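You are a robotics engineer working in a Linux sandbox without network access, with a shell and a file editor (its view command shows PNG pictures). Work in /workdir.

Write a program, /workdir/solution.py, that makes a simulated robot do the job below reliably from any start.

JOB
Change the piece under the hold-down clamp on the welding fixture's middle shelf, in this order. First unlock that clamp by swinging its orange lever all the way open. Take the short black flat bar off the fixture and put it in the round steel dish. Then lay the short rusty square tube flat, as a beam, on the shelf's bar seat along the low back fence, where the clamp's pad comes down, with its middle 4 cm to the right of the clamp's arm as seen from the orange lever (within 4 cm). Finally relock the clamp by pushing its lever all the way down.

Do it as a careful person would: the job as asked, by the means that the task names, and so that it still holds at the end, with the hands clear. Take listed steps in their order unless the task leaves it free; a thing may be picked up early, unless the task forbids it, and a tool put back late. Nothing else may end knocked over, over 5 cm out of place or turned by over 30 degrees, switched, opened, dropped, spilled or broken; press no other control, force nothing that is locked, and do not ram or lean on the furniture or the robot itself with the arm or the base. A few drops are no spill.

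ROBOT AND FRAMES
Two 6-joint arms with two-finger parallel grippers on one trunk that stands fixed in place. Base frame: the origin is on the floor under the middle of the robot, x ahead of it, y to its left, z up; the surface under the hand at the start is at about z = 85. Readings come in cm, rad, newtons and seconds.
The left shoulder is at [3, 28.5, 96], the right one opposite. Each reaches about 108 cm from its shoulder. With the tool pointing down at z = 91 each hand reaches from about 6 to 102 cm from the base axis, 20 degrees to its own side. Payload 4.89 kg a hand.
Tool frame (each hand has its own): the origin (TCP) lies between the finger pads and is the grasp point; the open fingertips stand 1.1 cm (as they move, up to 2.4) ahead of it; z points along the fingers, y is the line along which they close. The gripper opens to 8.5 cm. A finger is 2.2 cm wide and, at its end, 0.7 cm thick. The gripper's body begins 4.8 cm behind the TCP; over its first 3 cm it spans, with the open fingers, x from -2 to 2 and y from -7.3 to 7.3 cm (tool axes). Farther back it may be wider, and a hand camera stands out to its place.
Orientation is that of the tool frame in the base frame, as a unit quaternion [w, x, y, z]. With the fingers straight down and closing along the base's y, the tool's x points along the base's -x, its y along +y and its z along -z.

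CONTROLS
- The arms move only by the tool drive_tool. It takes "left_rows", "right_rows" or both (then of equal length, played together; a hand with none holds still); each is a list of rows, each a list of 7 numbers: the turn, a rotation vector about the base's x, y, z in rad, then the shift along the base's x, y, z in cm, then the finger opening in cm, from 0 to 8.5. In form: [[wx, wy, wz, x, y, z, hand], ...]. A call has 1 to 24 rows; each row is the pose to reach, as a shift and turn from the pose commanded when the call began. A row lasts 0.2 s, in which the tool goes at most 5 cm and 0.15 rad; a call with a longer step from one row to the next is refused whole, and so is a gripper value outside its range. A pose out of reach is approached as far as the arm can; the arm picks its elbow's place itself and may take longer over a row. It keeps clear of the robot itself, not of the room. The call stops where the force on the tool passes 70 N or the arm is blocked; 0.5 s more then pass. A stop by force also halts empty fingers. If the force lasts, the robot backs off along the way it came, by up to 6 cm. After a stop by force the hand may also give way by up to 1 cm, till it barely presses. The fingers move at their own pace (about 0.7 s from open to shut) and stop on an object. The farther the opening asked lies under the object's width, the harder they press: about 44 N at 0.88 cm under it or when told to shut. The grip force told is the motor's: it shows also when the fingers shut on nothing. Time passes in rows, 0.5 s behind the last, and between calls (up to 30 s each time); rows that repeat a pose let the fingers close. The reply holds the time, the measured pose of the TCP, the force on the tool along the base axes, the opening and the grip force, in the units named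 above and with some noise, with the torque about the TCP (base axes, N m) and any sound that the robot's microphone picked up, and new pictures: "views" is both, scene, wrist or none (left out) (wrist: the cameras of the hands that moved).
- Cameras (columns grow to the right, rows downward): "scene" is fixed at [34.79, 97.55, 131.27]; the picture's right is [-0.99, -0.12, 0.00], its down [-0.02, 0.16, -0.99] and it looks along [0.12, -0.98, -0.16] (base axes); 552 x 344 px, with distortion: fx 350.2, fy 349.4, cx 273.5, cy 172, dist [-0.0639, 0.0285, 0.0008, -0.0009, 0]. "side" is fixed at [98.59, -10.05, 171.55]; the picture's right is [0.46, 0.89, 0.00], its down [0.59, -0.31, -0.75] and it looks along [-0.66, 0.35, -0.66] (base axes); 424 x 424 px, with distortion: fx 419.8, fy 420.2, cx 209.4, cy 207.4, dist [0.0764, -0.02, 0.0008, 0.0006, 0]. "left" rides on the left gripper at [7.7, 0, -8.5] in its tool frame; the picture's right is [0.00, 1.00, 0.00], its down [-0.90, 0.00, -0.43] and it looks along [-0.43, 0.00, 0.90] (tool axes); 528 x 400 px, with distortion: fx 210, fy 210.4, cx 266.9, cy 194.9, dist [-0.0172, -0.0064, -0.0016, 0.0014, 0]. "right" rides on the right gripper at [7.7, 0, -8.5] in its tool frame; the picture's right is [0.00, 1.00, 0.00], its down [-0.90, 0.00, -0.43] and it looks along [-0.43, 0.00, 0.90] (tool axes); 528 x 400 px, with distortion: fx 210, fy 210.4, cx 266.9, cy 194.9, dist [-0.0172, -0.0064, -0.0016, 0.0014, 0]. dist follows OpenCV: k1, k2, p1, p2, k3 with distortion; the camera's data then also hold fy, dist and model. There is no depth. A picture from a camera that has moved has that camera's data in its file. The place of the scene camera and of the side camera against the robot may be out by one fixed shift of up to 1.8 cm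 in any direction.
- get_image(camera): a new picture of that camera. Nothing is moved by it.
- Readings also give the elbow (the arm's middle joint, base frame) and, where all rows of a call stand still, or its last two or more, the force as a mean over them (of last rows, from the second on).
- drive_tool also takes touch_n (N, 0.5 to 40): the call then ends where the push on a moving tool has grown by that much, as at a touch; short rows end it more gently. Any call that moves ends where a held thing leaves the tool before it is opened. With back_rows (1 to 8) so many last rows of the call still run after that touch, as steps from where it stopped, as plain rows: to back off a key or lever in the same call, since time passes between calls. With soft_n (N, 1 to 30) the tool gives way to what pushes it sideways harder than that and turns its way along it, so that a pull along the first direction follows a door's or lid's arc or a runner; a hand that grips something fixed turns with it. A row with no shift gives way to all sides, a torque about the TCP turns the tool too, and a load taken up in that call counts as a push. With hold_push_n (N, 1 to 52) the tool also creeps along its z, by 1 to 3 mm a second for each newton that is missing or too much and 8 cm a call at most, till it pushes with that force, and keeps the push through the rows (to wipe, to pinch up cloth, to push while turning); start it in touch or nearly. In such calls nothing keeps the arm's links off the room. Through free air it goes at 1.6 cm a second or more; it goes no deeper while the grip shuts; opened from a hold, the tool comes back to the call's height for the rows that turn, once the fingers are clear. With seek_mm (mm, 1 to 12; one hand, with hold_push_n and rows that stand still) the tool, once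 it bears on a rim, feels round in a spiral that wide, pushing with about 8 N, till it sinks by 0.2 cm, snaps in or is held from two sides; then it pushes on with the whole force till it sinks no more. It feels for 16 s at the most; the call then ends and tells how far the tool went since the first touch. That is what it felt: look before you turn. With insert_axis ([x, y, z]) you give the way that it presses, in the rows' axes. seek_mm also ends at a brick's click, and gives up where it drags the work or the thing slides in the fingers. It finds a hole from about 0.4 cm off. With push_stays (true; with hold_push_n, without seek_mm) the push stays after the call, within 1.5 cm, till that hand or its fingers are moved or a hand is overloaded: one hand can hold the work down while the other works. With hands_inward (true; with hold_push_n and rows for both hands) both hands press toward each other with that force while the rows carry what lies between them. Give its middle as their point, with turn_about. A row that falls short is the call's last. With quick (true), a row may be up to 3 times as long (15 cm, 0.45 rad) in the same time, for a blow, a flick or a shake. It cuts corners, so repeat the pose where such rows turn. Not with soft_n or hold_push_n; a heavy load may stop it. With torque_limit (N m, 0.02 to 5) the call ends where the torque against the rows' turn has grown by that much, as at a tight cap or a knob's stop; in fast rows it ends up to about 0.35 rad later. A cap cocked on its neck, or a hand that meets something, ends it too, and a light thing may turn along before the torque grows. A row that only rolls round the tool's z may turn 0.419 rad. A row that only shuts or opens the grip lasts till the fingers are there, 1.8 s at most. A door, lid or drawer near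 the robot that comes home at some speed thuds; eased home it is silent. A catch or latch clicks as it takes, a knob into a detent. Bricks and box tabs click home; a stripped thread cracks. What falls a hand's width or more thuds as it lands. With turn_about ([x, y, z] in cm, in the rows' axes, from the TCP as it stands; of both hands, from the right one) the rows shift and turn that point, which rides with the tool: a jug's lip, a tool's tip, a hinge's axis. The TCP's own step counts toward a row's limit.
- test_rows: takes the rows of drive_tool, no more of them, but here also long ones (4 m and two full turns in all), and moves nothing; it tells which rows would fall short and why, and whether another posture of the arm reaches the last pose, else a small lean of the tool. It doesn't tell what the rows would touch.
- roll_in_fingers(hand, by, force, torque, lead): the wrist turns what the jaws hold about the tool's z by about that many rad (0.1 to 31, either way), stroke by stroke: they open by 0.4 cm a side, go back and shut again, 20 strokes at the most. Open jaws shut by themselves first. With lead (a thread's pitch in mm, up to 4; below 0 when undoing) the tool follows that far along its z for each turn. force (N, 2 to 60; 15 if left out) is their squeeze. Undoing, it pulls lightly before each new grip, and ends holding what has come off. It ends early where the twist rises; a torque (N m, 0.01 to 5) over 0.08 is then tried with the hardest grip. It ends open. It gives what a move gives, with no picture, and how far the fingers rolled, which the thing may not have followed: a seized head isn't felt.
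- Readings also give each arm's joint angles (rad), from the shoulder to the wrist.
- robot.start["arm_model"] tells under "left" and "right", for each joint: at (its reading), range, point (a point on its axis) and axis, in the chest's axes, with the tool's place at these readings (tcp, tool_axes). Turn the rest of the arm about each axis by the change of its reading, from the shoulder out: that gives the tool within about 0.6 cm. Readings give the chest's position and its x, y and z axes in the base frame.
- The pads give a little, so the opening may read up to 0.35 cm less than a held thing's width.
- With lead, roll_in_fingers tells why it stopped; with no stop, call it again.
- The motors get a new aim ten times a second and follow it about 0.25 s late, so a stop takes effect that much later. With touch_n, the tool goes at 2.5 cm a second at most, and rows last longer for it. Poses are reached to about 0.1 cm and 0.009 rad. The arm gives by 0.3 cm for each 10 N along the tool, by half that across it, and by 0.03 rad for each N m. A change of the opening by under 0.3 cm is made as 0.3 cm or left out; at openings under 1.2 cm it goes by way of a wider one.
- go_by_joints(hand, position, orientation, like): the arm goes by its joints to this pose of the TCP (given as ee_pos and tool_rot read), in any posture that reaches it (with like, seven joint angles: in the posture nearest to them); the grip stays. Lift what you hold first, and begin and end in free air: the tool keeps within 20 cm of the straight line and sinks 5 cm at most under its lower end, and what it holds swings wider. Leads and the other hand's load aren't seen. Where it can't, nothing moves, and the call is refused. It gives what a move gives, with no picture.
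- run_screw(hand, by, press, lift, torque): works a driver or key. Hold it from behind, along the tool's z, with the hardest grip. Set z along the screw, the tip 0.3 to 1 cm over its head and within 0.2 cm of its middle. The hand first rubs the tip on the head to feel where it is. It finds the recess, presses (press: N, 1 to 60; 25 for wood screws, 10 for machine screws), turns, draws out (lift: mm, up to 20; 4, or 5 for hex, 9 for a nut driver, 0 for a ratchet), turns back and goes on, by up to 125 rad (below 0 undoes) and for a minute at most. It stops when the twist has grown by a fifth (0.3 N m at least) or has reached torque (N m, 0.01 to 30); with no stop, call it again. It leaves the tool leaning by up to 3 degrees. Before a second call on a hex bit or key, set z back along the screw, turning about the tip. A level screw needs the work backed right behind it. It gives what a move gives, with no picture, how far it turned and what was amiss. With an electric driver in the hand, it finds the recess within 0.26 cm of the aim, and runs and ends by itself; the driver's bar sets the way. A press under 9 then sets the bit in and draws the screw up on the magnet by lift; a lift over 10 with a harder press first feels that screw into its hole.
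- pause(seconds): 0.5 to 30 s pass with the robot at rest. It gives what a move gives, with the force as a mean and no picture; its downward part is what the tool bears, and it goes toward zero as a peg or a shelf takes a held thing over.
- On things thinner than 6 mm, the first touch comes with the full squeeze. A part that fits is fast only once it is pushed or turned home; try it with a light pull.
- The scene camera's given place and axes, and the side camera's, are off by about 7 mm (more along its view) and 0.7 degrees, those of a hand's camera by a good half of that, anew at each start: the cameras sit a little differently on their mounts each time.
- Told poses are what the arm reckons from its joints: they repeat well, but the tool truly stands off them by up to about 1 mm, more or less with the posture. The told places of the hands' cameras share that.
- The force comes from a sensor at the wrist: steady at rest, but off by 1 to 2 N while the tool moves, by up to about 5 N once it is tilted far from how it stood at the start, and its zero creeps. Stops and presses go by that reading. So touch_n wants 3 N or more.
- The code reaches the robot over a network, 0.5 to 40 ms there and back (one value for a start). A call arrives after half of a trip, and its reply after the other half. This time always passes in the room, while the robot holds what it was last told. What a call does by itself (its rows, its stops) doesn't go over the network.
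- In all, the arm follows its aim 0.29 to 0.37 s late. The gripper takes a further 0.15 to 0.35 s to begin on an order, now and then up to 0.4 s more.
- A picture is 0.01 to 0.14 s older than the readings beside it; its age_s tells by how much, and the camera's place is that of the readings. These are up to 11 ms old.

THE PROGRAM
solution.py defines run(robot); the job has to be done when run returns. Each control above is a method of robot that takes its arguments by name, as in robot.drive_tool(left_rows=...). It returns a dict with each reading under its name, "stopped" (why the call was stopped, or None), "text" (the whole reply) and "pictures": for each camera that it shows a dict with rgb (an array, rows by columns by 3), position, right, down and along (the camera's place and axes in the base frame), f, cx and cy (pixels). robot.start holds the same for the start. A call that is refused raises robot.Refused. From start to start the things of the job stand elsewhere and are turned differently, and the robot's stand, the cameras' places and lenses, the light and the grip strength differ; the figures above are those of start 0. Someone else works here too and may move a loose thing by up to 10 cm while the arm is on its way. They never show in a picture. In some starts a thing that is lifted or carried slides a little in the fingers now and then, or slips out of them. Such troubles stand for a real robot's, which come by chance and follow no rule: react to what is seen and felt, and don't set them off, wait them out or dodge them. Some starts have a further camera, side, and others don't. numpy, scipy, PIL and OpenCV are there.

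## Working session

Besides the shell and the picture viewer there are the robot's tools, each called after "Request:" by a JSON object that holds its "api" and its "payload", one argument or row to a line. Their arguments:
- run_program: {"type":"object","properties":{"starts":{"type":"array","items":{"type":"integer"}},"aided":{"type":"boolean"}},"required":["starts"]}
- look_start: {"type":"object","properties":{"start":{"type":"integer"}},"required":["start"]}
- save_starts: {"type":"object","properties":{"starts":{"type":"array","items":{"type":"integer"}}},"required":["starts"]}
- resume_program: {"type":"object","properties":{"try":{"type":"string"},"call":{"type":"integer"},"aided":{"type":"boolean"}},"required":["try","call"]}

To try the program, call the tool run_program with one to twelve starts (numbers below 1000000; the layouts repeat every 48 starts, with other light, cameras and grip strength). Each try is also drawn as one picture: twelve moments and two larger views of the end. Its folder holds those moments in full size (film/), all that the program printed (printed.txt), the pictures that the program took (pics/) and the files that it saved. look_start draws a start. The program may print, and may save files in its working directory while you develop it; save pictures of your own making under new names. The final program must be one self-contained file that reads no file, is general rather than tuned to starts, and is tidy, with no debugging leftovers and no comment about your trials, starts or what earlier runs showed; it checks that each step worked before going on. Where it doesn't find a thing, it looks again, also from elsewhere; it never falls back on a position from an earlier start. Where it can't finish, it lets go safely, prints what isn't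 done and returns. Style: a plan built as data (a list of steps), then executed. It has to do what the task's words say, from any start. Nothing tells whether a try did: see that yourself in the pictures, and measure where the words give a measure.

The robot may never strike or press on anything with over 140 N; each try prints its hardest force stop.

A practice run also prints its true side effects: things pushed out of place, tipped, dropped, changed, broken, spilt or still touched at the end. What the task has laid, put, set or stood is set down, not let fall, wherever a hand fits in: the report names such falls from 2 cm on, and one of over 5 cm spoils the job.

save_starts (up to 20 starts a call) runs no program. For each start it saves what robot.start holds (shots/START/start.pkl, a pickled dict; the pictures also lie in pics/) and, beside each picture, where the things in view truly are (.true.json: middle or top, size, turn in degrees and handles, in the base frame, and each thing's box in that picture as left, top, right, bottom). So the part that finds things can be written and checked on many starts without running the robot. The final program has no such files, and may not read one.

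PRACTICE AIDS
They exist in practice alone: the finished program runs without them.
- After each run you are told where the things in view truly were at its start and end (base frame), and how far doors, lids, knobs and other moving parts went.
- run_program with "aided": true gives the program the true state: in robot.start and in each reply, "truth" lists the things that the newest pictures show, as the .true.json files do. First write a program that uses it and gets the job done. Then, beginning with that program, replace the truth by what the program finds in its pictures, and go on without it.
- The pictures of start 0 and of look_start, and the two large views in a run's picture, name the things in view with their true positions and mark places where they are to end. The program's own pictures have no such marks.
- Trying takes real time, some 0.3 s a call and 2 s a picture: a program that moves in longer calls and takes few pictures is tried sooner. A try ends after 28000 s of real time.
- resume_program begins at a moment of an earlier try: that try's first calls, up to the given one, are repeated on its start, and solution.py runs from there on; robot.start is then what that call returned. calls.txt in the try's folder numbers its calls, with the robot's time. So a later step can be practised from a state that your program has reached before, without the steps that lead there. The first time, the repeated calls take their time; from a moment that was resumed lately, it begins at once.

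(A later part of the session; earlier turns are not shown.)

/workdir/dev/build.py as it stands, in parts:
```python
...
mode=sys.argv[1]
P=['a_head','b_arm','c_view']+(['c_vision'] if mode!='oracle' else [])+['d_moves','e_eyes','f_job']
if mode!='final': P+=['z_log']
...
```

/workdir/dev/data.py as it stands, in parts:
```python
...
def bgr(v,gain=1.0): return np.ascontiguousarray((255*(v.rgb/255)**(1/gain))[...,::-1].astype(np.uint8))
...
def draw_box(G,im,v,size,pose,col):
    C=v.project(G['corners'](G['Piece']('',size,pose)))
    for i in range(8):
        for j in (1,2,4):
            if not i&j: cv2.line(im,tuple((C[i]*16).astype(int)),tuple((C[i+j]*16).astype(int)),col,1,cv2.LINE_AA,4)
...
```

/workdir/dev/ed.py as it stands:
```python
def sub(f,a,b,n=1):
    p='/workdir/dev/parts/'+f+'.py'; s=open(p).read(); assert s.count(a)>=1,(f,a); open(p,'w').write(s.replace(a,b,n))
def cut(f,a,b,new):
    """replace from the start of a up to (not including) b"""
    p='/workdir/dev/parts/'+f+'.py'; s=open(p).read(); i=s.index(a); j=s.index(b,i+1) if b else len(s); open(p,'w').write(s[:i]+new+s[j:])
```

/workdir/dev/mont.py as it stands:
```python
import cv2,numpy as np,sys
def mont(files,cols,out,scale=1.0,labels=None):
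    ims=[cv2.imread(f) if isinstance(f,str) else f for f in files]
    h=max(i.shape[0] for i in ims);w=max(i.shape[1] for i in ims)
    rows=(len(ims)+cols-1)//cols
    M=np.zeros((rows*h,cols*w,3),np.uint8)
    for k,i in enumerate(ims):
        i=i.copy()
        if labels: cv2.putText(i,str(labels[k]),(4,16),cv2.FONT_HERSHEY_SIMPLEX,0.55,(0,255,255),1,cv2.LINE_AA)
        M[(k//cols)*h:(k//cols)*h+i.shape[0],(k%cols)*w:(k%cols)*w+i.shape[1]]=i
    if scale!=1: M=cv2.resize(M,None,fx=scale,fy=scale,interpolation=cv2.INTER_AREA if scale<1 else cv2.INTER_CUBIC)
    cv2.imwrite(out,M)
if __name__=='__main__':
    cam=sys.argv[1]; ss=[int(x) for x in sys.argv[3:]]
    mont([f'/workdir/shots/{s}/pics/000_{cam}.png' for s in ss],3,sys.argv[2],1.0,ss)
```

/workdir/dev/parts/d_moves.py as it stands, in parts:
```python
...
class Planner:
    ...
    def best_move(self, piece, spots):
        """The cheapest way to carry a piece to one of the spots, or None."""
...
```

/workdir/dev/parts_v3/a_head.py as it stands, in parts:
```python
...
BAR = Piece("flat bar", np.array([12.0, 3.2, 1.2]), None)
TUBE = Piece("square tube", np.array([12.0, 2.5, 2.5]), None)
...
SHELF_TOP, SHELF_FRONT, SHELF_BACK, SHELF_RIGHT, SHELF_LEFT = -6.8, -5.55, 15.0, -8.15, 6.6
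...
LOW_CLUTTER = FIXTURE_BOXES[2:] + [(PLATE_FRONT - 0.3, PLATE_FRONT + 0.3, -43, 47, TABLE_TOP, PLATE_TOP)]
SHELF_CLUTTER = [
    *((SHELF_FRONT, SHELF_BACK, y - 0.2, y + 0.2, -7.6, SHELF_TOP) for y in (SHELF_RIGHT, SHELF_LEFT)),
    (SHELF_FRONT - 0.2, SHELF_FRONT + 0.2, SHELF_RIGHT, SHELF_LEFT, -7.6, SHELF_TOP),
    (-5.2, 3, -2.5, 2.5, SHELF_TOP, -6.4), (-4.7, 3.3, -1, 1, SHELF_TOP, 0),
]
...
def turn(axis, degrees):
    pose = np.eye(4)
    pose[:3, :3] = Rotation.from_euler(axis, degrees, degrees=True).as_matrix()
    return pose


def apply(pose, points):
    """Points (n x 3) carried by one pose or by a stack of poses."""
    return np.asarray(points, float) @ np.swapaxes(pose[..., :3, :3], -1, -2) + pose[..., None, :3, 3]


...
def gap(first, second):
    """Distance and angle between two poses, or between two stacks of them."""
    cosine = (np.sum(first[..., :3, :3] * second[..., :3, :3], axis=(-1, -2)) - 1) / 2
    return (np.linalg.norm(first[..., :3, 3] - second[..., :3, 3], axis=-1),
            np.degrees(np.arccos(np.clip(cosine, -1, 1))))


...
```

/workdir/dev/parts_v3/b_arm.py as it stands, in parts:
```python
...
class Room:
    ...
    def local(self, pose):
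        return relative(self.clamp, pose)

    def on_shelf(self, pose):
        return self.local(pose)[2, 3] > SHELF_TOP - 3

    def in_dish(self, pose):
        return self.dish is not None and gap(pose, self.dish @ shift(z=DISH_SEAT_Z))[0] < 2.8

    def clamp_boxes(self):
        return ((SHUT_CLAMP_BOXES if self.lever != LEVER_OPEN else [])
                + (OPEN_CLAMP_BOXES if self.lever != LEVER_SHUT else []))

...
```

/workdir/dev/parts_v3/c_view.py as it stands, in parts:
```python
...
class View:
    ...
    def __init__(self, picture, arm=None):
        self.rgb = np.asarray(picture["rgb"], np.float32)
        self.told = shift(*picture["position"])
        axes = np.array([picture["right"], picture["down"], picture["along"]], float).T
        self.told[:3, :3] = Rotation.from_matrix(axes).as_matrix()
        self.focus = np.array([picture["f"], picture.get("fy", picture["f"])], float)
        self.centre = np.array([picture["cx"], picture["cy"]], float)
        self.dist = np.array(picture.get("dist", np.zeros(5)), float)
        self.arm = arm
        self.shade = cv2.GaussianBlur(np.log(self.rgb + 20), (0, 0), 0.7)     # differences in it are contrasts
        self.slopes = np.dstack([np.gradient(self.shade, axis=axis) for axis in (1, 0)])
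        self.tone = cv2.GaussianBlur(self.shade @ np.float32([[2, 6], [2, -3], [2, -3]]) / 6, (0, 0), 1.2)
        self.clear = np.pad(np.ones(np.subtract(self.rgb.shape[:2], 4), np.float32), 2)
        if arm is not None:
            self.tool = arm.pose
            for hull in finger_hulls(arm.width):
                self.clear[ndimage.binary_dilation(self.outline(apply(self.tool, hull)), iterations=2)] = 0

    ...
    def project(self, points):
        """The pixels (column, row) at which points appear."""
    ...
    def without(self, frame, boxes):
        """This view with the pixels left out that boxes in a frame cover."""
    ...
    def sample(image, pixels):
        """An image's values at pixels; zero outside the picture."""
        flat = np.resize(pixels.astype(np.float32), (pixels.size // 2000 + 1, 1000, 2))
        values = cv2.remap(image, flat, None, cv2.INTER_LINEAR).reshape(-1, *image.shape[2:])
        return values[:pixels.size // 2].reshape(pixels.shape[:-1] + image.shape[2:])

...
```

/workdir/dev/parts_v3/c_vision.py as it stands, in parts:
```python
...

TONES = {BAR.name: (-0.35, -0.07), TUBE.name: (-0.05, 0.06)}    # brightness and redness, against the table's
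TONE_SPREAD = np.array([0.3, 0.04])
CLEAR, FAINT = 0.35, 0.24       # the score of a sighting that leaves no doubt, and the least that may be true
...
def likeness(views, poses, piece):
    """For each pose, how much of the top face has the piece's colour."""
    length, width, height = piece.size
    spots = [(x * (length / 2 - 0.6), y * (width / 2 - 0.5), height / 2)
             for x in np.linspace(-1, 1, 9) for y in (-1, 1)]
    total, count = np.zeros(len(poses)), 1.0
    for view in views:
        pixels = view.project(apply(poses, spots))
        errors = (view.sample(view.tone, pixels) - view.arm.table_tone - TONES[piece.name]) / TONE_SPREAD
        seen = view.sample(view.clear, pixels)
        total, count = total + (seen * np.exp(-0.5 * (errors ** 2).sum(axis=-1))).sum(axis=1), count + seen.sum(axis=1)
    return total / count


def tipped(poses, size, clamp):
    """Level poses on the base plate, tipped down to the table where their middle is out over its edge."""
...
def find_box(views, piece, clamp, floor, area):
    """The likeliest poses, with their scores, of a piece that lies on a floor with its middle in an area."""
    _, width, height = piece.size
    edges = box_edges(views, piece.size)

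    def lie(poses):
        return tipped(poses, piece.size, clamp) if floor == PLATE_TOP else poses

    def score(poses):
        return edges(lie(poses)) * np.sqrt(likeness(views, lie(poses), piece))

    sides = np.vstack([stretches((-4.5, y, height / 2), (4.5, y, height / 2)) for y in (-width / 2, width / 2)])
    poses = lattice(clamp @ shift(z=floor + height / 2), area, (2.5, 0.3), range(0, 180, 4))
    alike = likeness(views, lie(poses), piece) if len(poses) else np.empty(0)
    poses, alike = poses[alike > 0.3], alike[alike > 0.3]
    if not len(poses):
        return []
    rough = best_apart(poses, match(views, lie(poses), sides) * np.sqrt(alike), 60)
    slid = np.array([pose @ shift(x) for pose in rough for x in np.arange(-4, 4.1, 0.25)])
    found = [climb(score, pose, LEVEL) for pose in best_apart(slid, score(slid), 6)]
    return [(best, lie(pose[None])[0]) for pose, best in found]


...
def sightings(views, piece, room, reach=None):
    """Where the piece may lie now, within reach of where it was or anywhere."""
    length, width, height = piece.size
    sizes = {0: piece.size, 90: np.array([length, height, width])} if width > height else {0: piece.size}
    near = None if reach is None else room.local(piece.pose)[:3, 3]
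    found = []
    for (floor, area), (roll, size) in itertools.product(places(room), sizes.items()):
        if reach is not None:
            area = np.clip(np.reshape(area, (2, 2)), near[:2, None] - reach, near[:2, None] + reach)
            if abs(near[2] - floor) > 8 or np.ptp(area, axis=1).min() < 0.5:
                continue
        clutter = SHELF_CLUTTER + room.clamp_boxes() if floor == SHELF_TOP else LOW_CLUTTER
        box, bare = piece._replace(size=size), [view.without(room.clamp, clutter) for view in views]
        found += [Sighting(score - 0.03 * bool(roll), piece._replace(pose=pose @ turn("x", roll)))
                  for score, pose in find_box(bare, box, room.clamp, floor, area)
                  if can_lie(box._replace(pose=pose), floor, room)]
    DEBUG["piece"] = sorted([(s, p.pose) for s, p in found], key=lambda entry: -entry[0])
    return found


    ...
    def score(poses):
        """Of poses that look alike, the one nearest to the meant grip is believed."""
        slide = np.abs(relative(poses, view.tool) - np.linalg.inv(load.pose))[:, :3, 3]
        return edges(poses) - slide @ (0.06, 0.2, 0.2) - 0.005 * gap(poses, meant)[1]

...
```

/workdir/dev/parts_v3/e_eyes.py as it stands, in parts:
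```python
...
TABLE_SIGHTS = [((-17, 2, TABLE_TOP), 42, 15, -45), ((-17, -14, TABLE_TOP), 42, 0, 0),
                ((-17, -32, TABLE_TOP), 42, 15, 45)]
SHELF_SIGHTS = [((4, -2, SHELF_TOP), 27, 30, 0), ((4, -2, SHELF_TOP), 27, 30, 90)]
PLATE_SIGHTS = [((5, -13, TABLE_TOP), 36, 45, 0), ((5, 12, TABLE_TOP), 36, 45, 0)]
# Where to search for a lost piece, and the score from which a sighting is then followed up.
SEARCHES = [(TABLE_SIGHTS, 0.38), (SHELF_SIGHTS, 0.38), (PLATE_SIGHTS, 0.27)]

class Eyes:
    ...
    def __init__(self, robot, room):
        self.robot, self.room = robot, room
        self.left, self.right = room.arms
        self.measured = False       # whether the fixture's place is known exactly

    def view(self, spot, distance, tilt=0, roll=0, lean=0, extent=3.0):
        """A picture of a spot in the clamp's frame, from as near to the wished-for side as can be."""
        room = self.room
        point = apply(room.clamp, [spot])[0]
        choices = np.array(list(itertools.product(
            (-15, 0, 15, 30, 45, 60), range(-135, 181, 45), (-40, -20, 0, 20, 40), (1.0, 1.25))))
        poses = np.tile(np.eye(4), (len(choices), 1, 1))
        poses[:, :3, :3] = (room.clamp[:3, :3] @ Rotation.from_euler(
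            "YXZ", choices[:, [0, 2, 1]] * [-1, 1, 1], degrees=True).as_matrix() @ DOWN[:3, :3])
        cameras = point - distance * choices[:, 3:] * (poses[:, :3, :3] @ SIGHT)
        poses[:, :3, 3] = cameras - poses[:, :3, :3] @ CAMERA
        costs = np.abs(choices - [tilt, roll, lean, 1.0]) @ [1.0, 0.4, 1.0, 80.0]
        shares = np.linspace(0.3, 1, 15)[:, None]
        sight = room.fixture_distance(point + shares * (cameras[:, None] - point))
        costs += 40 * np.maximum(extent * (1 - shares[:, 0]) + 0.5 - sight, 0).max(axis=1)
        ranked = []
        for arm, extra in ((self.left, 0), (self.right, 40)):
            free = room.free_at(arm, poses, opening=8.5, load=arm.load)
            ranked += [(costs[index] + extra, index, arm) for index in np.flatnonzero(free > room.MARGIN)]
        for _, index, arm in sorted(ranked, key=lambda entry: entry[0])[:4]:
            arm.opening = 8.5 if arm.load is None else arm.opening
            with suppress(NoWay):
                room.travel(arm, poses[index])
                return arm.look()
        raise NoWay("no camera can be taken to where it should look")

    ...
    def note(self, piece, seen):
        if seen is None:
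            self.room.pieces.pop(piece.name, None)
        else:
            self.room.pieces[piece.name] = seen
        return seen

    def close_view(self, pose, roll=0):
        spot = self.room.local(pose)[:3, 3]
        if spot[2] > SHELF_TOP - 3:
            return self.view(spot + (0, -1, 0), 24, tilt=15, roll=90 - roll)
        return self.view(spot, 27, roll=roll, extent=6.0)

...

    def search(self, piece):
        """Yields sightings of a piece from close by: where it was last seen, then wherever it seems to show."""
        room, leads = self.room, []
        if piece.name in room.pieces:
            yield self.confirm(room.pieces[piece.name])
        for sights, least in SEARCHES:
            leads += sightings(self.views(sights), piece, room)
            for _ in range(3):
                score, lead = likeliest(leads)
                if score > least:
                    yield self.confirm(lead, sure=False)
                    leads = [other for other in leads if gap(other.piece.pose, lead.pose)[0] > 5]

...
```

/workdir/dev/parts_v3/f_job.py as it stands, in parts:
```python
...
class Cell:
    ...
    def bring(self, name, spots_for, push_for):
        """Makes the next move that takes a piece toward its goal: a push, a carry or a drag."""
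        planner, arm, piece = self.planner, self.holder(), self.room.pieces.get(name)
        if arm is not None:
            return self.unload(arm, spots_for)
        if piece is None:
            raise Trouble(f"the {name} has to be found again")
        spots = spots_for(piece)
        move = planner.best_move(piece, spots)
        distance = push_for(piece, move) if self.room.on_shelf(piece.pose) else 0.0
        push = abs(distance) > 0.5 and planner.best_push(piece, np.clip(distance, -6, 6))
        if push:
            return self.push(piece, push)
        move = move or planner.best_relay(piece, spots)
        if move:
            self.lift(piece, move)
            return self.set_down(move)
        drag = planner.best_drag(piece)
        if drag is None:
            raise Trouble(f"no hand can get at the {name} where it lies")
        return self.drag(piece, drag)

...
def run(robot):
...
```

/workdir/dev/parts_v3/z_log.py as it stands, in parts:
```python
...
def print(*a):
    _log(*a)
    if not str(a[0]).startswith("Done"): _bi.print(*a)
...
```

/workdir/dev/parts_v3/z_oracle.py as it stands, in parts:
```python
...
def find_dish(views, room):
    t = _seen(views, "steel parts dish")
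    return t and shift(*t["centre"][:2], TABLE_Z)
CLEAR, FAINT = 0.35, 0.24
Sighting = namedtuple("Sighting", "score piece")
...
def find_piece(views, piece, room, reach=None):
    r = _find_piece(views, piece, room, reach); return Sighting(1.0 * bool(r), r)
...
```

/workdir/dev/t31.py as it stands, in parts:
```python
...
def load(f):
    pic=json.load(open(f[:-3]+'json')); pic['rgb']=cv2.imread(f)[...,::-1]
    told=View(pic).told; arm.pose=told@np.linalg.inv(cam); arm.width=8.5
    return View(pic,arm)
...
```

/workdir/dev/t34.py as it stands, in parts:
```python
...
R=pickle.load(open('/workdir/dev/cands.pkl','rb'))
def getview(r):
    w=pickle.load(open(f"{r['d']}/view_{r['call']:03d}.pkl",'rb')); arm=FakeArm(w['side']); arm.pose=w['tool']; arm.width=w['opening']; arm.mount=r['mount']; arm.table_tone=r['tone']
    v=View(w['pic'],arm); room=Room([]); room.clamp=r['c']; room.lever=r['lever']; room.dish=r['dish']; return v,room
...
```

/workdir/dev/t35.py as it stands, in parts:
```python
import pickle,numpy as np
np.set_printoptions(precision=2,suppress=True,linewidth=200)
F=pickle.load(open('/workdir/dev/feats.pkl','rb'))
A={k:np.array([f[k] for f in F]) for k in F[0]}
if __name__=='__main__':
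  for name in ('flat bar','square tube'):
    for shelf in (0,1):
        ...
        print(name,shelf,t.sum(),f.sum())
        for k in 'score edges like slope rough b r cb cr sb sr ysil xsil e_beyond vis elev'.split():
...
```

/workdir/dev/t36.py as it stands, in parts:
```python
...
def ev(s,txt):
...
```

```bash
cd /workdir/dev && export OMP_NUM_THREADS=1 OPENBLAS_NUM_THREADS=1 && cat > t39.py <<'E'
from t34 import *
def job2(k):
    r=R[k]; v,room=getview(r); P=BAR if r['name']==BAR.name else TUBE; out=[]; W={}
    for s,pose,lab in r['C']:
        size=P.size.copy()
        if abs(pose[2,1])>.7: pose=pose@turn('x',-90); size=size[[0,2,1]]
        sh=room.on_shelf(pose)
        if sh not in W: W[sh]=v.without(room.clamp,SHELF_CLUTTER+room.clamp_boxes() if sh else LOW_CLUTTER)
        length,width,height=size; spots=[(x*(length/2-.6),y*(width/2-.5),height/2) for x in np.linspace(-1,1,9) for y in(-1,1)]
        px=v.project(apply(pose,spots))[None]; out.append(np.column_stack([v.sample(v.tone,px)[0]-v.arm.table_tone,v.sample(W[sh].clear,px)[0]]))
    return out
if __name__=='__main__':
    with Pool(2) as p: np.save('/workdir/dev/tones.npy',np.array(sum(p.map(job2,range(len(R)),20),[])))
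E
python t39.py; cat > t40.py <<'E'
from t36 import *
S=np.load('/workdir/dev/tones.npy'); bar=(name=='flat bar')[:,None,None]; e=np.maximum(edges,.01)
def L(tb=(-.35,-.07),tt=(-.05,.06),sp=(.3,.04),least=0,one=1):
    z=(S[...,:2]-np.where(bar,tb,tt))/sp; return (S[...,2]*np.exp(-.5*(z**2).sum(-1))).sum(1)/np.maximum(S[...,2].sum(1)+one,least)
if __name__=='__main__':
  b1,t1=(-.32,-.055),(-.05,.07)
  for txt in ['e*L()**.5','e*L(b1,t1,(.3,.04))**.5','e*L(b1,t1,(.3,.025))**.5','e*L(b1,t1,(.45,.025))**.5','e*L(b1,t1,(.45,.02))**.5','e*L(b1,t1,(.6,.02))**.5','e*L(b1,t1,(.6,.025))','e*L(b1,t1,(.6,.025))**.75','e*L(b1,t1,(.45,.025))**.75','e*L(b1,t1,(.45,.025),14,0)**.5','e*L(b1,t1,(.45,.025),14,0)**.75','e*L(b1,t1,(.6,.025),14,0)**.75','e*L(b1,t1,(.6,.025),14,0)','e*L(b1,t1,(.6,.03),14,0)','e*L(b1,t1,(.6,.02),14,0)**.75','e*L(b1,t1,(.8,.025),14,0)**.75','e*L(b1,t1,(.6,.025),16,0)**.75','e*L(b1,t1,(.6,.025),14,0)**.75*(1-rough*(1-shelf))**.4','e*L(b1,t1,(.6,.025),14,0)**.75*(ysil+.1)**.25']:
    ev(eval(txt)-.06*roll,txt)
E
python t40.py
```

```text
e*L()**.5                                                    true [0.32 0.34 0.38 0.49] false [0.24 0.3  0.39 0.42] FP [51, 36, 12] of 784 near wins 0.079 far wins 0
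e*L(b1,t1,(.3,.04))**.5                                      true [0.32 0.36 0.39 0.51] false [0.24 0.31 0.38 0.45] FP [66, 21, 4] of 784 near wins 0.075 far wins 0
e*L(b1,t1,(.3,.025))**.5                                     true [0.3  0.35 0.38 0.5 ] false [0.19 0.28 0.36 0.44] FP [58, 15, 3] of 784 near wins 0.077 far wins 0
e*L(b1,t1,(.45,.025))**.5                                    true [0.31 0.37 0.41 0.52] false [0.21 0.3  0.38 0.46] FP [61, 11, 1] of 784 near wins 0.069 far wins 0
e*L(b1,t1,(.45,.02))**.5                                     true [0.29 0.35 0.39 0.52] false [0.18 0.28 0.36 0.46] FP [58, 12, 1] of 784 near wins 0.073 far wins 0
e*L(b1,t1,(.6,.02))**.5                                      true [0.3  0.36 0.41 0.52] false [0.19 0.29 0.37 0.47] FP [68, 13, 3] of 784 near wins 0.069 far wins 0
e*L(b1,t1,(.6,.025))                                         true [0.26 0.32 0.36 0.49] false [0.14 0.24 0.32 0.42] FP [50, 7, 2] of 784 near wins 0.057 far wins 0
e*L(b1,t1,(.6,.025))**.75                                    true [0.29 0.35 0.39 0.51] false [0.17 0.27 0.35 0.45] FP [52, 9, 1] of 784 near wins 0.061 far wins 0
e*L(b1,t1,(.45,.025))**.75                                   true [0.28 0.34 0.37 0.49] false [0.16 0.26 0.34 0.43] FP [48, 8, 2] of 784 near wins 0.063 far wins 0
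e*L(b1,t1,(.45,.025),14,0)**.5                               true [0.3  0.38 0.41 0.54] false [0.21 0.3  0.37 0.42] FP [74, 7, 1] of 784 near wins 0.077 far wins 0
e*L(b1,t1,(.45,.025),14,0)**.75                              true [0.27 0.34 0.38 0.52] false [0.17 0.26 0.34 0.39] FP [62, 11, 1] of 784 near wins 0.063 far wins 0
e*L(b1,t1,(.6,.025),14,0)**.75                               true [0.28 0.35 0.4  0.53] false [0.18 0.28 0.36 0.41] FP [72, 10, 3] of 784 near wins 0.061 far wins 0
e*L(b1,t1,(.6,.025),14,0)                                    true [0.26 0.32 0.37 0.51] false [0.14 0.25 0.34 0.38] FP [64, 16, 1] of 784 near wins 0.065 far wins 0
e*L(b1,t1,(.6,.03),14,0)                                     true [0.28 0.34 0.39 0.53] false [0.17 0.27 0.35 0.39] FP [60, 14, 2] of 784 near wins 0.065 far wins 0
e*L(b1,t1,(.6,.02),14,0)**.75                                true [0.27 0.32 0.38 0.52] false [0.15 0.26 0.35 0.39] FP [55, 16, 3] of 784 near wins 0.061 far wins 0
e*L(b1,t1,(.8,.025),14,0)**.75                               true [0.29 0.35 0.4  0.54] false [0.18 0.29 0.37 0.43] FP [77, 13, 2] of 784 near wins 0.061 far wins 0
e*L(b1,t1,(.6,.025),16,0)**.75                               true [0.28 0.32 0.39 0.52] false [0.17 0.27 0.34 0.37] FP [59, 15, 0] of 784 near wins 0.106 far wins 0
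e*L(b1,t1,(.6,.025),14,0)**.75*(1-rough*(1-shelf))**.4       true [0.27 0.34 0.38 0.52] false [0.16 0.27 0.36 0.41] FP [75, 12, 3] of 784 near wins 0.063 far wins 0
e*L(b1,t1,(.6,.025),14,0)**.75*(ysil+.1)**.25                true [0.24 0.29 0.34 0.46] false [0.13 0.21 0.29 0.36] FP [35, 11, 3] of 784 near wins 0.12 far wins 0
```

```bash
cd /workdir/dev && export OMP_NUM_THREADS=1 OPENBLAS_NUM_THREADS=1 && cat > t41.py <<'E'
from t40 import *
import t34,cv2
from data import bgr,draw_box,mont
l=L((-.32,-.055),(-.05,.07),(.5,.025)); s=e*l**.75-.06*roll; ims=[];labs=[]
for sel in (sorted(np.flatnonzero(T),key=lambda i:s[i])[:12],sorted(np.flatnonzero(Fa),key=lambda i:-s[i])):
    got=set()
    for i in sel:
        if (run[i],name[i]) in got and lab[i]!='true': continue
        got.add((run[i],name[i])); r_=t34.R[k[i]]; v,room=t34.getview(r_); pose=r_['C'][j[i]][1]; P=t34.BAR if name[i]=='flat bar' else t34.TUBE
        print(lab[i],run[i],r_['call'],name[i],room.local(pose)[:3,3],f's {s[i]:.2f} e {e[i]:.2f} l {l[i]:.2f} b {b[i]:.2f} r {r[i]:.3f} vis {vis[i]:.2f} d {dist[i]:.0f} ysil {ysil[i]:.2f} rough {rough[i]:.2f} roll {roll[i]}')
        im=bgr(v,1.4); draw_box(t34.G,im,v,P.size,pose,(0,255,0) if lab[i]=='true' else (0,0,255)); c=v.project(pose[:3,3]).astype(int)
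        ims.append(cv2.getRectSubPix(im,(200,200),(float(c[0]),float(c[1])))); labs.append(f'{name[i][:4]} {s[i]:.2f}')
        if len(ims)%12==0: break
mont(ims,6,'/workdir/dev/m1.png',1.2,labs)
E
python t41.py
```

```text
true /019_start7 165 square tube [ -2.67  -8.23 -32.85] s 0.18 e 0.45 l 0.29 b -0.03 r 0.056 vis 0.79 d 28 ysil 0.00 rough 0.18 roll False
true /019_start7 177 square tube [ -9.76  -6.82 -32.85] s 0.25 e 0.36 l 0.62 b -0.17 r 0.058 vis 1.00 d 46 ysil 0.27 rough 0.21 roll False
true /019_start7 183 square tube [ -9.99  -6.79 -32.85] s 0.26 e 0.41 l 0.54 b -0.25 r 0.057 vis 1.00 d 26 ysil 0.41 rough 0.17 roll False
true /019_start7 173 square tube [ -9.8   -6.85 -32.85] s 0.26 e 0.38 l 0.60 b -0.29 r 0.054 vis 1.00 d 27 ysil 0.49 rough 0.17 roll False
true /019_start7 194 square tube [-10.05  -6.83 -32.85] s 0.27 e 0.36 l 0.66 b -0.26 r 0.058 vis 1.00 d 26 ysil 0.42 rough 0.16 roll False
true /019_start7 185 square tube [-10.12  -6.78 -32.85] s 0.29 e 0.38 l 0.70 b -0.21 r 0.060 vis 1.00 d 26 ysil 0.42 rough 0.15 roll False
true /019_start7 175 square tube [ -9.79  -6.94 -32.85] s 0.30 e 0.38 l 0.72 b -0.17 r 0.060 vis 1.00 d 27 ysil 0.49 rough 0.17 roll False
true /019_start7 236 square tube [ -9.78  -6.91 -32.85] s 0.30 e 0.37 l 0.73 b -0.23 r 0.061 vis 1.00 d 27 ysil 0.41 rough 0.18 roll False
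true 4_start1001 55 flat bar [ 9.8  -0.97 -6.2 ] s 0.30 e 0.48 l 0.53 b -0.73 r -0.034 vis 1.00 d 27 ysil 0.28 rough 0.40 roll False
true 020_start42 50 square tube [-16.82  -9.94 -32.85] s 0.32 e 0.40 l 0.75 b 0.00 r 0.064 vis 1.00 d 41 ysil 0.33 rough 0.23 roll False
true 4_start1001 41 flat bar [ 9.77 -1.01 -6.2 ] s 0.32 e 0.49 l 0.58 b -0.69 r -0.041 vis 1.00 d 31 ysil 0.21 rough 0.36 roll False
true 011_start32 54 flat bar [-18.81 -24.14 -33.5 ] s 0.33 e 0.53 l 0.52 b -0.50 r -0.081 vis 1.00 d 20 ysil 0.37 rough 0.04 roll False
far 020_start38 67 flat bar [  0.56  -8.66 -32.38] s 0.44 e 0.52 l 0.79 b -0.05 r -0.049 vis 0.39 d 21 ysil 0.59 rough 0.38 roll False
other 020_start16 31 square tube [ 6.11 -3.65 -5.55] s 0.38 e 0.44 l 0.82 b 0.03 r 0.065 vis 0.89 d 19 ysil 0.13 rough 0.07 roll False
other /019_start7 31 square tube [ 6.04 -3.72 -5.55] s 0.37 e 0.44 l 0.80 b 0.08 r 0.062 vis 0.80 d 19 ysil 0.19 rough 0.11 roll False
other 014_start13 110 flat bar [12.88  1.86 -5.2 ] s 0.37 e 0.61 l 0.62 b -0.56 r -0.055 vis 0.81 d 33 ysil 0.52 rough 0.62 roll True
far 018_start12 51 square tube [-14.28 -54.17 -32.85] s 0.36 e 0.41 l 0.83 b -0.05 r 0.071 vis 0.80 d 32 ysil 0.31 rough 0.12 roll False
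other 014_start18 113 flat bar [12.64  1.83 -5.2 ] s 0.35 e 0.60 l 0.61 b -0.58 r -0.050 vis 0.78 d 33 ysil 0.53 rough 0.50 roll True
far 020_start42 113 flat bar [  0.47 -19.78 -32.42] s 0.35 e 0.48 l 0.66 b -0.26 r -0.049 vis 0.33 d 30 ysil 0.56 rough 0.36 roll False
far 020_start16 13 flat bar [-1.28  6.92 -5.2 ] s 0.35 e 0.48 l 0.81 b -0.28 r -0.049 vis 1.00 d 27 ysil 0.66 rough 0.97 roll True
other /017_start1 31 square tube [ 6.07 -3.65 -5.55] s 0.35 e 0.45 l 0.71 b 0.08 r 0.053 vis 0.86 d 20 ysil 0.09 rough 0.05 roll False
other 020_start38 31 square tube [ 6.06 -1.25 -5.55] s 0.34 e 0.42 l 0.76 b 0.11 r 0.060 vis 0.67 d 20 ysil 0.04 rough 0.10 roll False
other /018_start9 31 square tube [ 6.05 -1.86 -5.55] s 0.34 e 0.40 l 0.80 b 0.02 r 0.060 vis 0.61 d 21 ysil 0.02 rough 0.08 roll False
other 022_start29 31 square tube [ 6.31 -2.22 -5.55] s 0.34 e 0.48 l 0.62 b 0.17 r 0.050 vis 0.71 d 20 ysil 0.13 rough 0.11 roll False
```

View /workdir/dev/m1.png

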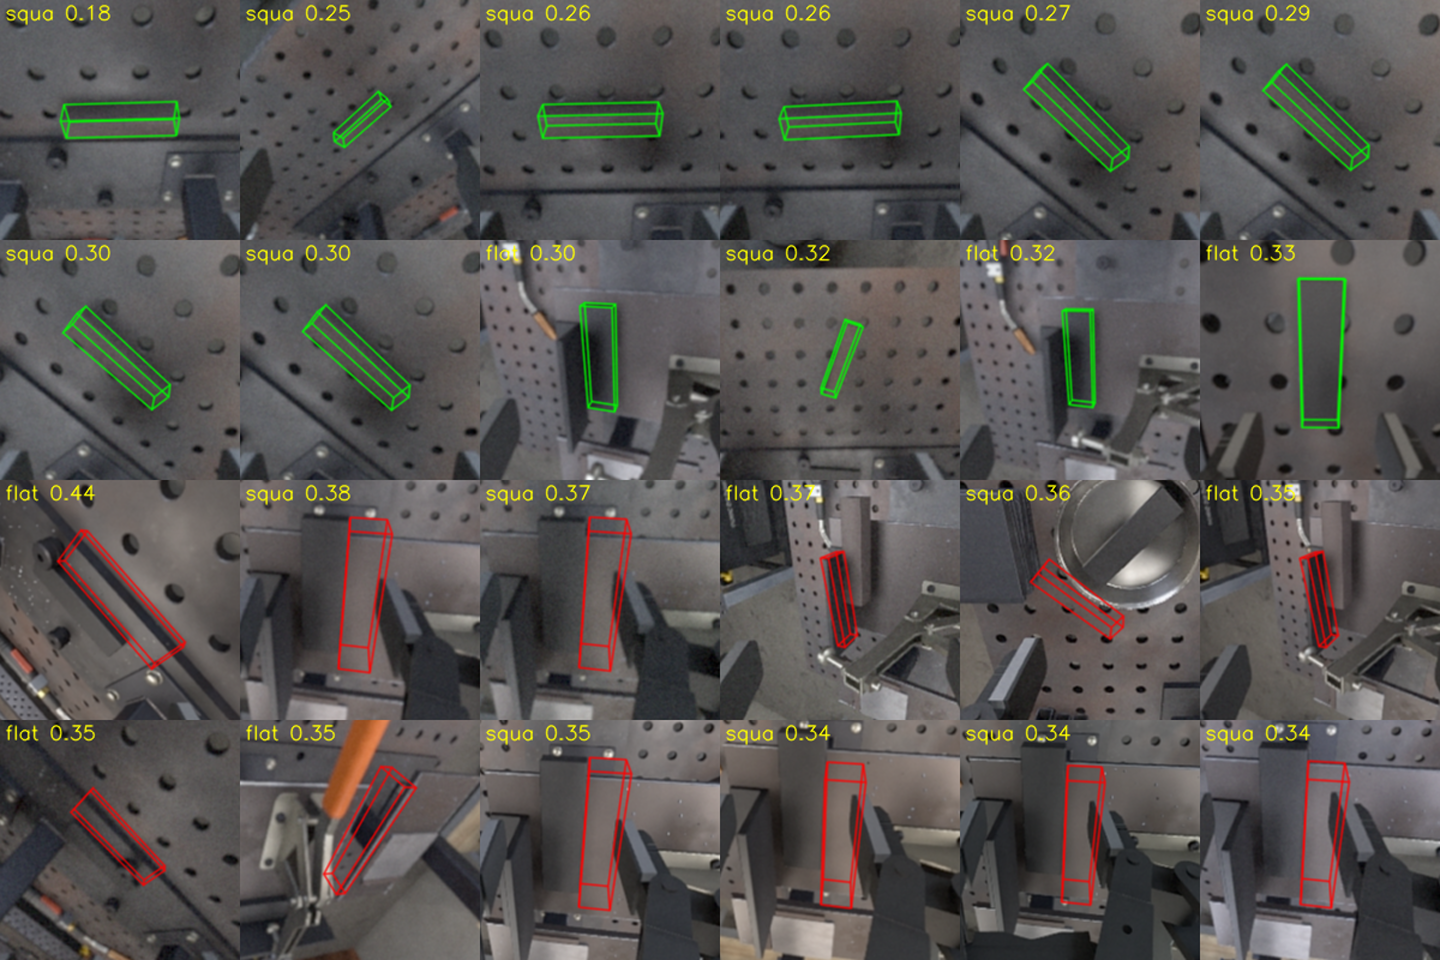

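```bash
cd /workdir/dev && export OMP_NUM_THREADS=1 OPENBLAS_NUM_THREADS=1 && python - <<'E'
from ed import *
sub('c_view','np.float32([[2, 6], [2, -3], [2, -3]]) / 6, (0, 0), 1.2)','np.float32([[2, 6], [2, -3], [2, -3]]) / 6, (0, 0), 1.6)')
E
python t39.py; cat > t42.py <<'E'
from t40 import *
b1,t1=(-.35,-.052),(-.07,.066)
print('true on edge',[(run[i],round(float(score[i]),2)) for i in np.flatnonzero(T&roll)])
for txt in ['e*L(b1,t1,(.5,.025))**.75','e*L(b1,t1,(.5,.025),13,0)**.75','e*L(b1,t1,(.5,.022),13,0)**.75','e*L(b1,t1,(.5,.028),13,0)**.75','e*L(b1,t1,(.5,.025),13,0)**.5','e*L(b1,t1,(.5,.02),13,0)**.5','e*L(b1,t1,(.4,.02),13,0)**.5','e*L(b1,t1,(.5,.028),13,0)','e*L(b1,t1,(.5,.025),0,3)**.75','e*L(b1,t1,(.5,.022),0,2)**.5']:
    s=eval(txt)-np.where(shelf,.1,.04)*roll; ev(s,txt)
E
python t42.py
```

```text
true on edge [(np.str_('/010_start3'), 0.55), (np.str_('/010_start3'), 0.49), (np.str_('/010_start3'), 0.52), (np.str_('012_start13'), 0.56), (np.str_('012_start13'), 0.42)]
e*L(b1,t1,(.5,.025))**.75                                    true [0.3  0.35 0.39 0.5 ] false [0.18 0.26 0.35 0.44] FP [42, 11, 1] of 784 near wins 0.061 far wins 0
e*L(b1,t1,(.5,.025),13,0)**.75                               true [0.29 0.36 0.4  0.53] false [0.18 0.27 0.35 0.4 ] FP [49, 6, 2] of 784 near wins 0.061 far wins 0
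e*L(b1,t1,(.5,.022),13,0)**.75                               true [0.28 0.35 0.38 0.52] false [0.17 0.26 0.34 0.4 ] FP [46, 6, 2] of 784 near wins 0.063 far wins 0
e*L(b1,t1,(.5,.028),13,0)**.75                               true [0.3  0.37 0.4  0.53] false [0.2  0.28 0.36 0.41] FP [55, 7, 1] of 784 near wins 0.063 far wins 0
e*L(b1,t1,(.5,.025),13,0)**.5                                true [0.32 0.38 0.42 0.54] false [0.22 0.31 0.39 0.42] FP [55, 10, 0] of 784 near wins 0.067 far wins 0
e*L(b1,t1,(.5,.02),13,0)**.5                                 true [0.32 0.37 0.41 0.53] false [0.2  0.29 0.37 0.41] FP [42, 10, 0] of 784 near wins 0.063 far wins 0
e*L(b1,t1,(.4,.02),13,0)**.5                                 true [0.31 0.36 0.4  0.53] false [0.19 0.28 0.36 0.41] FP [40, 9, 1] of 784 near wins 0.071 far wins 0
e*L(b1,t1,(.5,.028),13,0)                                    true [0.28 0.34 0.38 0.51] false [0.17 0.26 0.34 0.4 ] FP [51, 7, 2] of 784 near wins 0.063 far wins 0
e*L(b1,t1,(.5,.025),0,3)**.75                                true [0.28 0.32 0.35 0.46] false [0.16 0.24 0.31 0.38] FP [32, 6, 1] of 784 near wins 0.067 far wins 0
e*L(b1,t1,(.5,.022),0,2)**.5                                 true [0.31 0.36 0.4  0.51] false [0.2  0.28 0.36 0.44] FP [45, 10, 1] of 784 near wins 0.075 far wins 0
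```

```bash
cd /workdir/dev && export OMP_NUM_THREADS=1 OPENBLAS_NUM_THREADS=1 && python - <<'E'
from ed import *
sub('c_vision','TONES = {BAR.name: (-0.35, -0.07), TUBE.name: (-0.05, 0.06)}    #','TONES = {BAR.name: (-0.35, -0.052), TUBE.name: (-0.07, 0.066)}      #')
sub('c_vision','TONE_SPREAD = np.array([0.3, 0.04])','TONE_SPREAD = np.array([0.5, 0.025])        # shadows change the brightness much and the redness little')
sub('c_vision','CLEAR, FAINT = 0.35, 0.24 ','CLEAR, FAINT = 0.36, 0.21 ')
sub('c_vision','''    """For each pose, how much of the top face has the piece's colour."""''','''    """For each pose, how well the top face shows the piece's colour, up to 1."""''')
sub('c_vision','total, count = np.zeros(len(poses)), 1.0\n    for view in views:\n        pixels = view.project(apply(poses, spots))','total, count = np.zeros(len(poses)), 0.0\n    for view in views:\n        pixels = view.project(apply(poses, spots))')
sub('c_vision','    return total / count\n\n\ndef tipped','    return (total / np.maximum(count, 0.7 * len(spots))) ** 0.75\n\n\ndef tipped')
sub('c_vision','edges(lie(poses)) * np.sqrt(likeness(views, lie(poses), piece))','edges(lie(poses)) * likeness(views, lie(poses), piece)')
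sub('c_vision','poses[alike > 0.3], alike[alike > 0.3]','poses[alike > 0.35], alike[alike > 0.35]')
sub('c_vision','sides) * np.sqrt(alike), 60)','sides) * alike, 60)')
sub('c_vision','''    """Where the piece may lie now, within reach of where it was or anywhere."""''','''    """Where the piece may lie now, within reach of where it was or anywhere; a bar seldom stands on edge."""''')
sub('c_vision','''        clutter = SHELF_CLUTTER + room.clamp_boxes() if floor == SHELF_TOP else LOW_CLUTTER
''','''        clutter, seldom = (SHELF_CLUTTER + room.clamp_boxes(), 0.12) if floor == SHELF_TOP else (LOW_CLUTTER, 0.04)
''')
sub('c_vision','Sighting(score - 0.03 * bool(roll),','Sighting(score - seldom * bool(roll),')

sub('e_eyes','SEARCHES = [(TABLE_SIGHTS, 0.38), (SHELF_SIGHTS, 0.38), (PLATE_SIGHTS, 0.27)]','SEARCHES = [(TABLE_SIGHTS, CLEAR), (SHELF_SIGHTS, CLEAR), (PLATE_SIGHTS, FAINT + 0.03)]')
sub('e_eyes','''        self.measured = False       # whether the fixture's place is known exactly
''','''        self.measured = False       # whether the fixture's place is known exactly
        self.tried = []             # the pieces as they seemed to lie before each move
''')
sub('e_eyes','''        """A picture of a spot in the clamp's frame, from as near to the wished-for side as can be."""''','''        """A picture of a spot in the clamp's frame, from a new place as near to the wished-for one as can be."""''')
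sub('e_eyes','''            ranked += [(costs[index] + extra, index, arm) for index in np.flatnonzero(free > room.MARGIN)]''','''            stale = 40 * np.all(np.transpose(gap(poses, arm.pose)) < (5, 20), axis=1)
            ranked += [(costs[index] + stale[index] + extra, index, arm)
                       for index in np.flatnonzero(free > room.MARGIN)]''')
cut('e_eyes','    def close_view','    def search','''    def close_view(self, pose, again=False):
        spot = self.room.local(pose)[:3, 3]
        if spot[2] > SHELF_TOP - 3:
            return self.view(spot + (0, -1, 0), 24, tilt=15, roll=45 if again else 90)
        return self.view(spot, 27, tilt=30 * again, roll=45 * again, extent=6.0)

    def confirm(self, piece, sure=True):
        """Looks closely at where a piece is thought to be; twice, unless it surely was there and still is.

        A sighting counts for more where the piece surely was, and for less where moves came to nothing.
        """
        room, expected = self.room, [piece] * sure
        self.note(piece, piece)
        views = [self.close_view(piece.pose)]
        if room.in_dish(piece.pose):
            room.dish = find_dish(views, room)
        score, seen = find_piece(views, piece, room, reach=10)
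        if score < CLEAR or not sure or gap(seen.pose, piece.pose)[0] > 2:
            piece = self.note(piece, seen if score > CLEAR else piece)
            views.append(self.close_view(piece.pose, again=True))
            score, seen = find_piece(views, piece, room, reach=6)

        def times_in(pieces):
            return sum(other.name == seen.name and gap(other.pose, seen.pose)[0] < 1.0 for other in pieces)

        bias = 0.08 * times_in(expected) - 0.05 * min(times_in(self.tried), 4) if seen else 0.0
        return Sighting(score + bias, seen)

''')
sub('f_job','''        spots = spots_for(piece)
        move = planner.best_move(piece, spots)''','''        self.eyes.tried.append(piece)
        spots = spots_for(piece)
        move = planner.best_move(piece, spots)''')
E
grep -n "CLEAR\|FAINT" parts/z_oracle.py; cat parts/z_oracle.py
```

```text
17:CLEAR, FAINT = 0.35, 0.24


# ================= DEV ORACLE
def _seen(views, name):
    for v in views[::-1]:
        if name in getattr(v, "truth", {}): return v.truth[name]
def spot_clamp(views): return shift(*_T["middle clamp lever"]["pivot"]) if "middle clamp lever" in _T else None
def calibrate(views, clamp): return clamp
def fit_clamp(views, rough): return rough
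def fit_lever(views, clamp):
    t = _seen(views, "middle clamp lever"); _log("    lever", t and t["now"])
    if t is None: return None
    return LEVER_OPEN if t["now"] > 56 else LEVER_SHUT if t["now"] < 2 else t["now"]
def find_dish(views, room):
    t = _seen(views, "steel parts dish")
    return t and shift(*t["centre"][:2], TABLE_Z)
CLEAR, FAINT = 0.35, 0.24
Sighting = namedtuple("Sighting", "score piece")
def likeliest(found): return max(found, key=lambda seen: seen.score, default=Sighting(0.0, None))
def sightings(views, piece, room, reach=None):
    r = _find_piece(views, piece, room); return [Sighting(1, r)] if r else []
def find_piece(views, piece, room, reach=None):
    r = _find_piece(views, piece, room, reach); return Sighting(1.0 * bool(r), r)
def _find_piece(views, piece, room, reach=None):
    guess = piece if reach else None
    t = _seen(views, _NAMES[piece.name]); _log("    true", piece.name, t and (_loc(shift(*t["centre"])), t["yaw"], t["tilt"]))
    if t is None: return None
    pose = shift(*t["centre"]) @ turn("z", t["yaw"])
    if piece.name == BAR.name and 70 < t["tilt"] < 110: pose = pose @ turn("x", 90)
    if guess is not None:
        pose = min((pose @ turn("z", e) @ turn("x", r) for e in (0, 180) for r in ((0, 180) if piece.name == BAR.name else (0, 90, 180, 270))), key=lambda p: gap(p, guess.pose)[1])
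    low = corners(piece._replace(pose=pose))[:, 2].min()
    for z in (85.0, 112.3):
        if abs(low - z) < 0.08: pose = resting(piece, pose, z)
    return piece._replace(pose=pose)
def fit_held(view, load):
    t = _seen([view], _NAMES[load.name])
    if t is None: _log("    held: not seen"); return load
    c = relative(view.tool, shift(*t["centre"]))[:3, 3]
    _log("    held", c, "nominal", load.pose[:3, 3], "yaw", t["yaw"], "tilt", t["tilt"], t["foot_top_z"])
    pose = load.pose.copy(); pose[[0, 2], 3] = c[[0, 2]]
    return load._replace(pose=pose)
```

```bash
cd /workdir/dev && export OMP_NUM_THREADS=1 OPENBLAS_NUM_THREADS=1 && rm -f shelf.pkl cases.pkl && cat var.py | head -5; : > var.py; time python t28.py pass; time python t24.py pass; python t31.py | cut -c1-150
```

```text
def setv(sl,sc,wc,faint,off=20):
    global FAINT_EDGE
    FAINT_EDGE=faint; old=View.__init__
    def new(self,*a):
        old(self,*a); L=np.log(self.rgb+off)
pass
  ('flat bar', 0.0) 40 true [0.4  0.41 0.5 ] far [0.07 0.25 0.3 ] margin [-0.04 -0.    0.02] err90 [0.3  0.28 0.   2.73]
     worst [('_start7', 13, 0.46, 0.5, [2, 0, 0, -1]), ('start38', 13, 0.51, 0.55, [2, 0, 0, 3]), ('start31', 13, 0.52, 0.55, [1, 0, 0, -1])]
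  ('flat bar', 58.0) 53 true [0.35 0.41 0.5 ] far [0.15 0.3  0.32] margin [-0.04  0.09  0.12] err90 [0.15 0.18 0.   0.98]
     worst [('art1001', 44, 0.39, 0.43, [0, -2, 1, 1]), ('_start8', 44, 0.46, 0.44, [1, 0, 0, 0]), ('start31', 31, 0.35, 0.32, [2, 0, 0, -1])]
  ('square tube', 0.0) 10 true [0.37 0.38 0.43] far [0.   0.03 0.34] margin [-0.08 -0.06  0.05] err90 [0.25 0.5  0.05 3.64]
     worst [('start40', 141, 0.37, 0.45, [-2, 0, 0, 0]), ('start40', 128, 0.38, 0.46, [-2, 0, 0, 0]), ('_start3', 145, 0.41, 0.45, [1, 0, 0, 1])]
  ('square tube', 58.0) 29 true [0.48 0.5  0.54] far [0. 0. 0.] margin [0.08 0.12 0.14] err90 [0.13 0.24 0.05 1.51]
     worst [('start18', 101, 0.62, 0.54, [1, 0, 0, 0]), ('_start3', 116, 0.5, 0.4, [0, -1, 0, -16]), ('_start7', 302, 0.48, 0.37, [-2, 0, 0, 1])]
171
082_left.png 26 [268. 154.] edges 0.4 like 0.77 [(np.float64(0.35), [-14.4, 0.3], 123), (np.float64(0.34), [-14.2, 0.2], 125)] [-0.38  0.09]
085_left.png 26 [268. 153.] edges 0.38 like 0.75 [(np.float64(0.33), [-14.4, 0.2], 125), (np.float64(0.27), [-14.9, 1.0], 125)] [-0.38  0.09]
087_left.png 42 [272. 174.] edges 0.38 like 0.85 [(np.float64(0.37), [-14.3, 0.2], 123), (np.float64(0.33), [-14.6, 0.6], 124)] [-0.14  0.09]
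089_left.png 43 [341. 170.] edges 0.42 like 0.88 [(np.float64(0.41), [-14.4, 0.1], 126), (np.float64(0.41), [-14.4, 0.0], 126)] [0.01 0.08]
095_left.png 26 [268. 153.] edges 0.4 like 0.78 [(np.float64(0.35), [-14.4, 0.3], 125), (np.float64(0.31), [-15.3, -0.1], 113)] [-0.33  0.09]
097_left.png 26 [268. 153.] edges 0.36 like 0.81 [(np.float64(0.34), [-14.4, 0.2], 125), (np.float64(0.29), [-15.1, 1.2], 125)] [-0.37  0.1 ]
106_left.png 26 [266. 154.] edges 0.4 like 0.78 [(np.float64(0.36), [-14.4, 0.3], 124), (np.float64(0.33), [-14.7, 0.2], 120)] [-0.35  0.09]
109_left.png 26 [265. 154.] edges 0.37 like 0.83 [(np.float64(0.34), [-14.3, 0.2], 125), (np.float64(0.3), [-14.9, 1.0], 125)] [-0.35  0.09]
116_left.png 26 [267. 154.] edges 0.42 like 0.72 [(np.float64(0.32), [-14.5, 0.3], 124), (np.float64(0.27), [-14.2, 0.3], 115)] [-0.44  0.09]
118_left.png 26 [269. 153.] edges 0.39 like 0.8 [(np.float64(0.35), [-14.4, 0.2], 125), (np.float64(0.31), [-14.3, 0.0], 126)] [-0.35  0.09]
138_left.png 26 [266. 155.] edges 0.39 like 0.79 [(np.float64(0.35), [-14.4, 0.3], 124), (np.float64(0.34), [-14.6, 0.1], 127)] [-0.37  0.09]
140_left.png 26 [268. 153.] edges 0.38 like 0.76 [(np.float64(0.31), [-14.3, 0.2], 126), (np.float64(0.27), [-15.2, 1.5], 125)] [-0.43  0.09]
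143_left.png 42 [271. 174.] edges 0.38 like 0.83 [(np.float64(0.36), [-14.4, 0.2], 123), (np.float64(0.34), [-14.6, 0.1], 125)] [-0.2   0.09]
145_left.png 43 [341. 170.] edges 0.42 like 0.86 [(np.float64(0.38), [-14.4, -0.2], 125), (np.float64(0.38), [-16.0, -1.8], 128)] [0.03 0.09]
150_left.png 26 [268. 154.] edges 0.4 like 0.8 [(np.float64(0.37), [-14.4, 0.4], 124), (np.float64(0.32), [-15.1, -0.1], 122)] [-0.36  0.09]
152_left.png 26 [266. 154.] edges 0.38 like 0.77 [(np.float64(0.31), [-14.3, 0.2], 125), (np.float64(0.27), [-15.2, 1.5], 125)] [-0.45  0.09]
161_left.png 26 [266. 154.] edges 0.41 like 0.77 [(np.float64(0.35), [-14.4, 0.4], 125), (np.float64(0.3), [-14.3, 0.4], 120)] [-0.41  0.09]
163_left.png 26 [268. 152.] edges 0.37 like 0.78 [(np.float64(0.3), [-14.4, 0.3], 125), (np.float64(0.28), [-14.7, 0.7], 126)] [-0.37  0.08]
170_left.png 26 [267. 155.] edges 0.41 like 0.8 [(np.float64(0.36), [-14.4, 0.3], 124), (np.float64(0.36), [-14.4, 0.3], 124)] [-0.31  0.1 ]
172_left.png 26 [266. 154.] edges 0.4 like 0.78 [(np.float64(0.32), [-14.3, 0.2], 125), (np.float64(0.32), [-14.3, 0.2], 125)] [-0.41  0.09]
177_left.png 46 [363.  61.] edges 0.34 like 0.9 [(np.float64(0.38), [-14.2, 0.3], 125), (np.float64(0.32), [-13.9, -0.0], 125)] [-0.18  0.08]
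189_left.png 21 [269. 215.] edges 0.5 like 0.76 [(np.float64(0.45), [-14.2, 0.1], 124), (np.float64(0.35), [-14.4, 0.1], 122)] [-0.4  0.1]
real	0m56.795s
user	1m31.440s
sys	0m2.687s
multiprocessing.pool.RemoteTraceback: 
"""
Traceback (most recent call last):
  File "/workdir/dev/t24.py", line 29, in job
    E=[perr(G,p,r['truth'][N[n]]) for s,p in F]; ok=[np.abs(e[:2]).max()<.9 and abs(e[3])<7 for e in E]
       ~~~~^^^^^^^^^^^^^^^^^^^^^^
  File "/workdir/dev/data.py", line 32, in perr
    T=true_pose(G,t); e=G['relative'](T,pose); return np.array([*e[:3,3],(G['heading'](e)+90)%180-90])
                        ~~~~~~~~~~~~~^^^^^^^^
  File "/workdir/dev/parts/a_head.py", line 100, in relative
    return np.linalg.inv(frame) @ pose
           ~~~~~~~~~~~~~~~~~~~~~^~~~~~
ValueError: setting an array element with a sequence. The requested array has an inhomogeneous shape after 1 dimensions. The detected shape was (3,) + inhomogeneous part.
"""

The above exception was the direct cause of the following exception:

Traceback (most recent call last):
  File "/workdir/dev/t24.py", line 38, in <module>
    R=sum(p.map(job,[(open(var).read() if var.endswith('.py') else var,k) for k in (0,1)]),[])
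          ~~~~~^^^^^^^^^^^^^^^^^^^^^^^^^^^^^^^^^^^^^^^^^^^^^^^^^^^^^^^^^^^^^^^^^^^^^^^^^^^
ValueError: setting an array element with a sequence. The requested array has an inhomogeneous shape after 1 dimensions. The detected shape was (3,) + inhomogeneous part.

real	0m22.180s
user	0m21.201s
sys	0m1.856s
```

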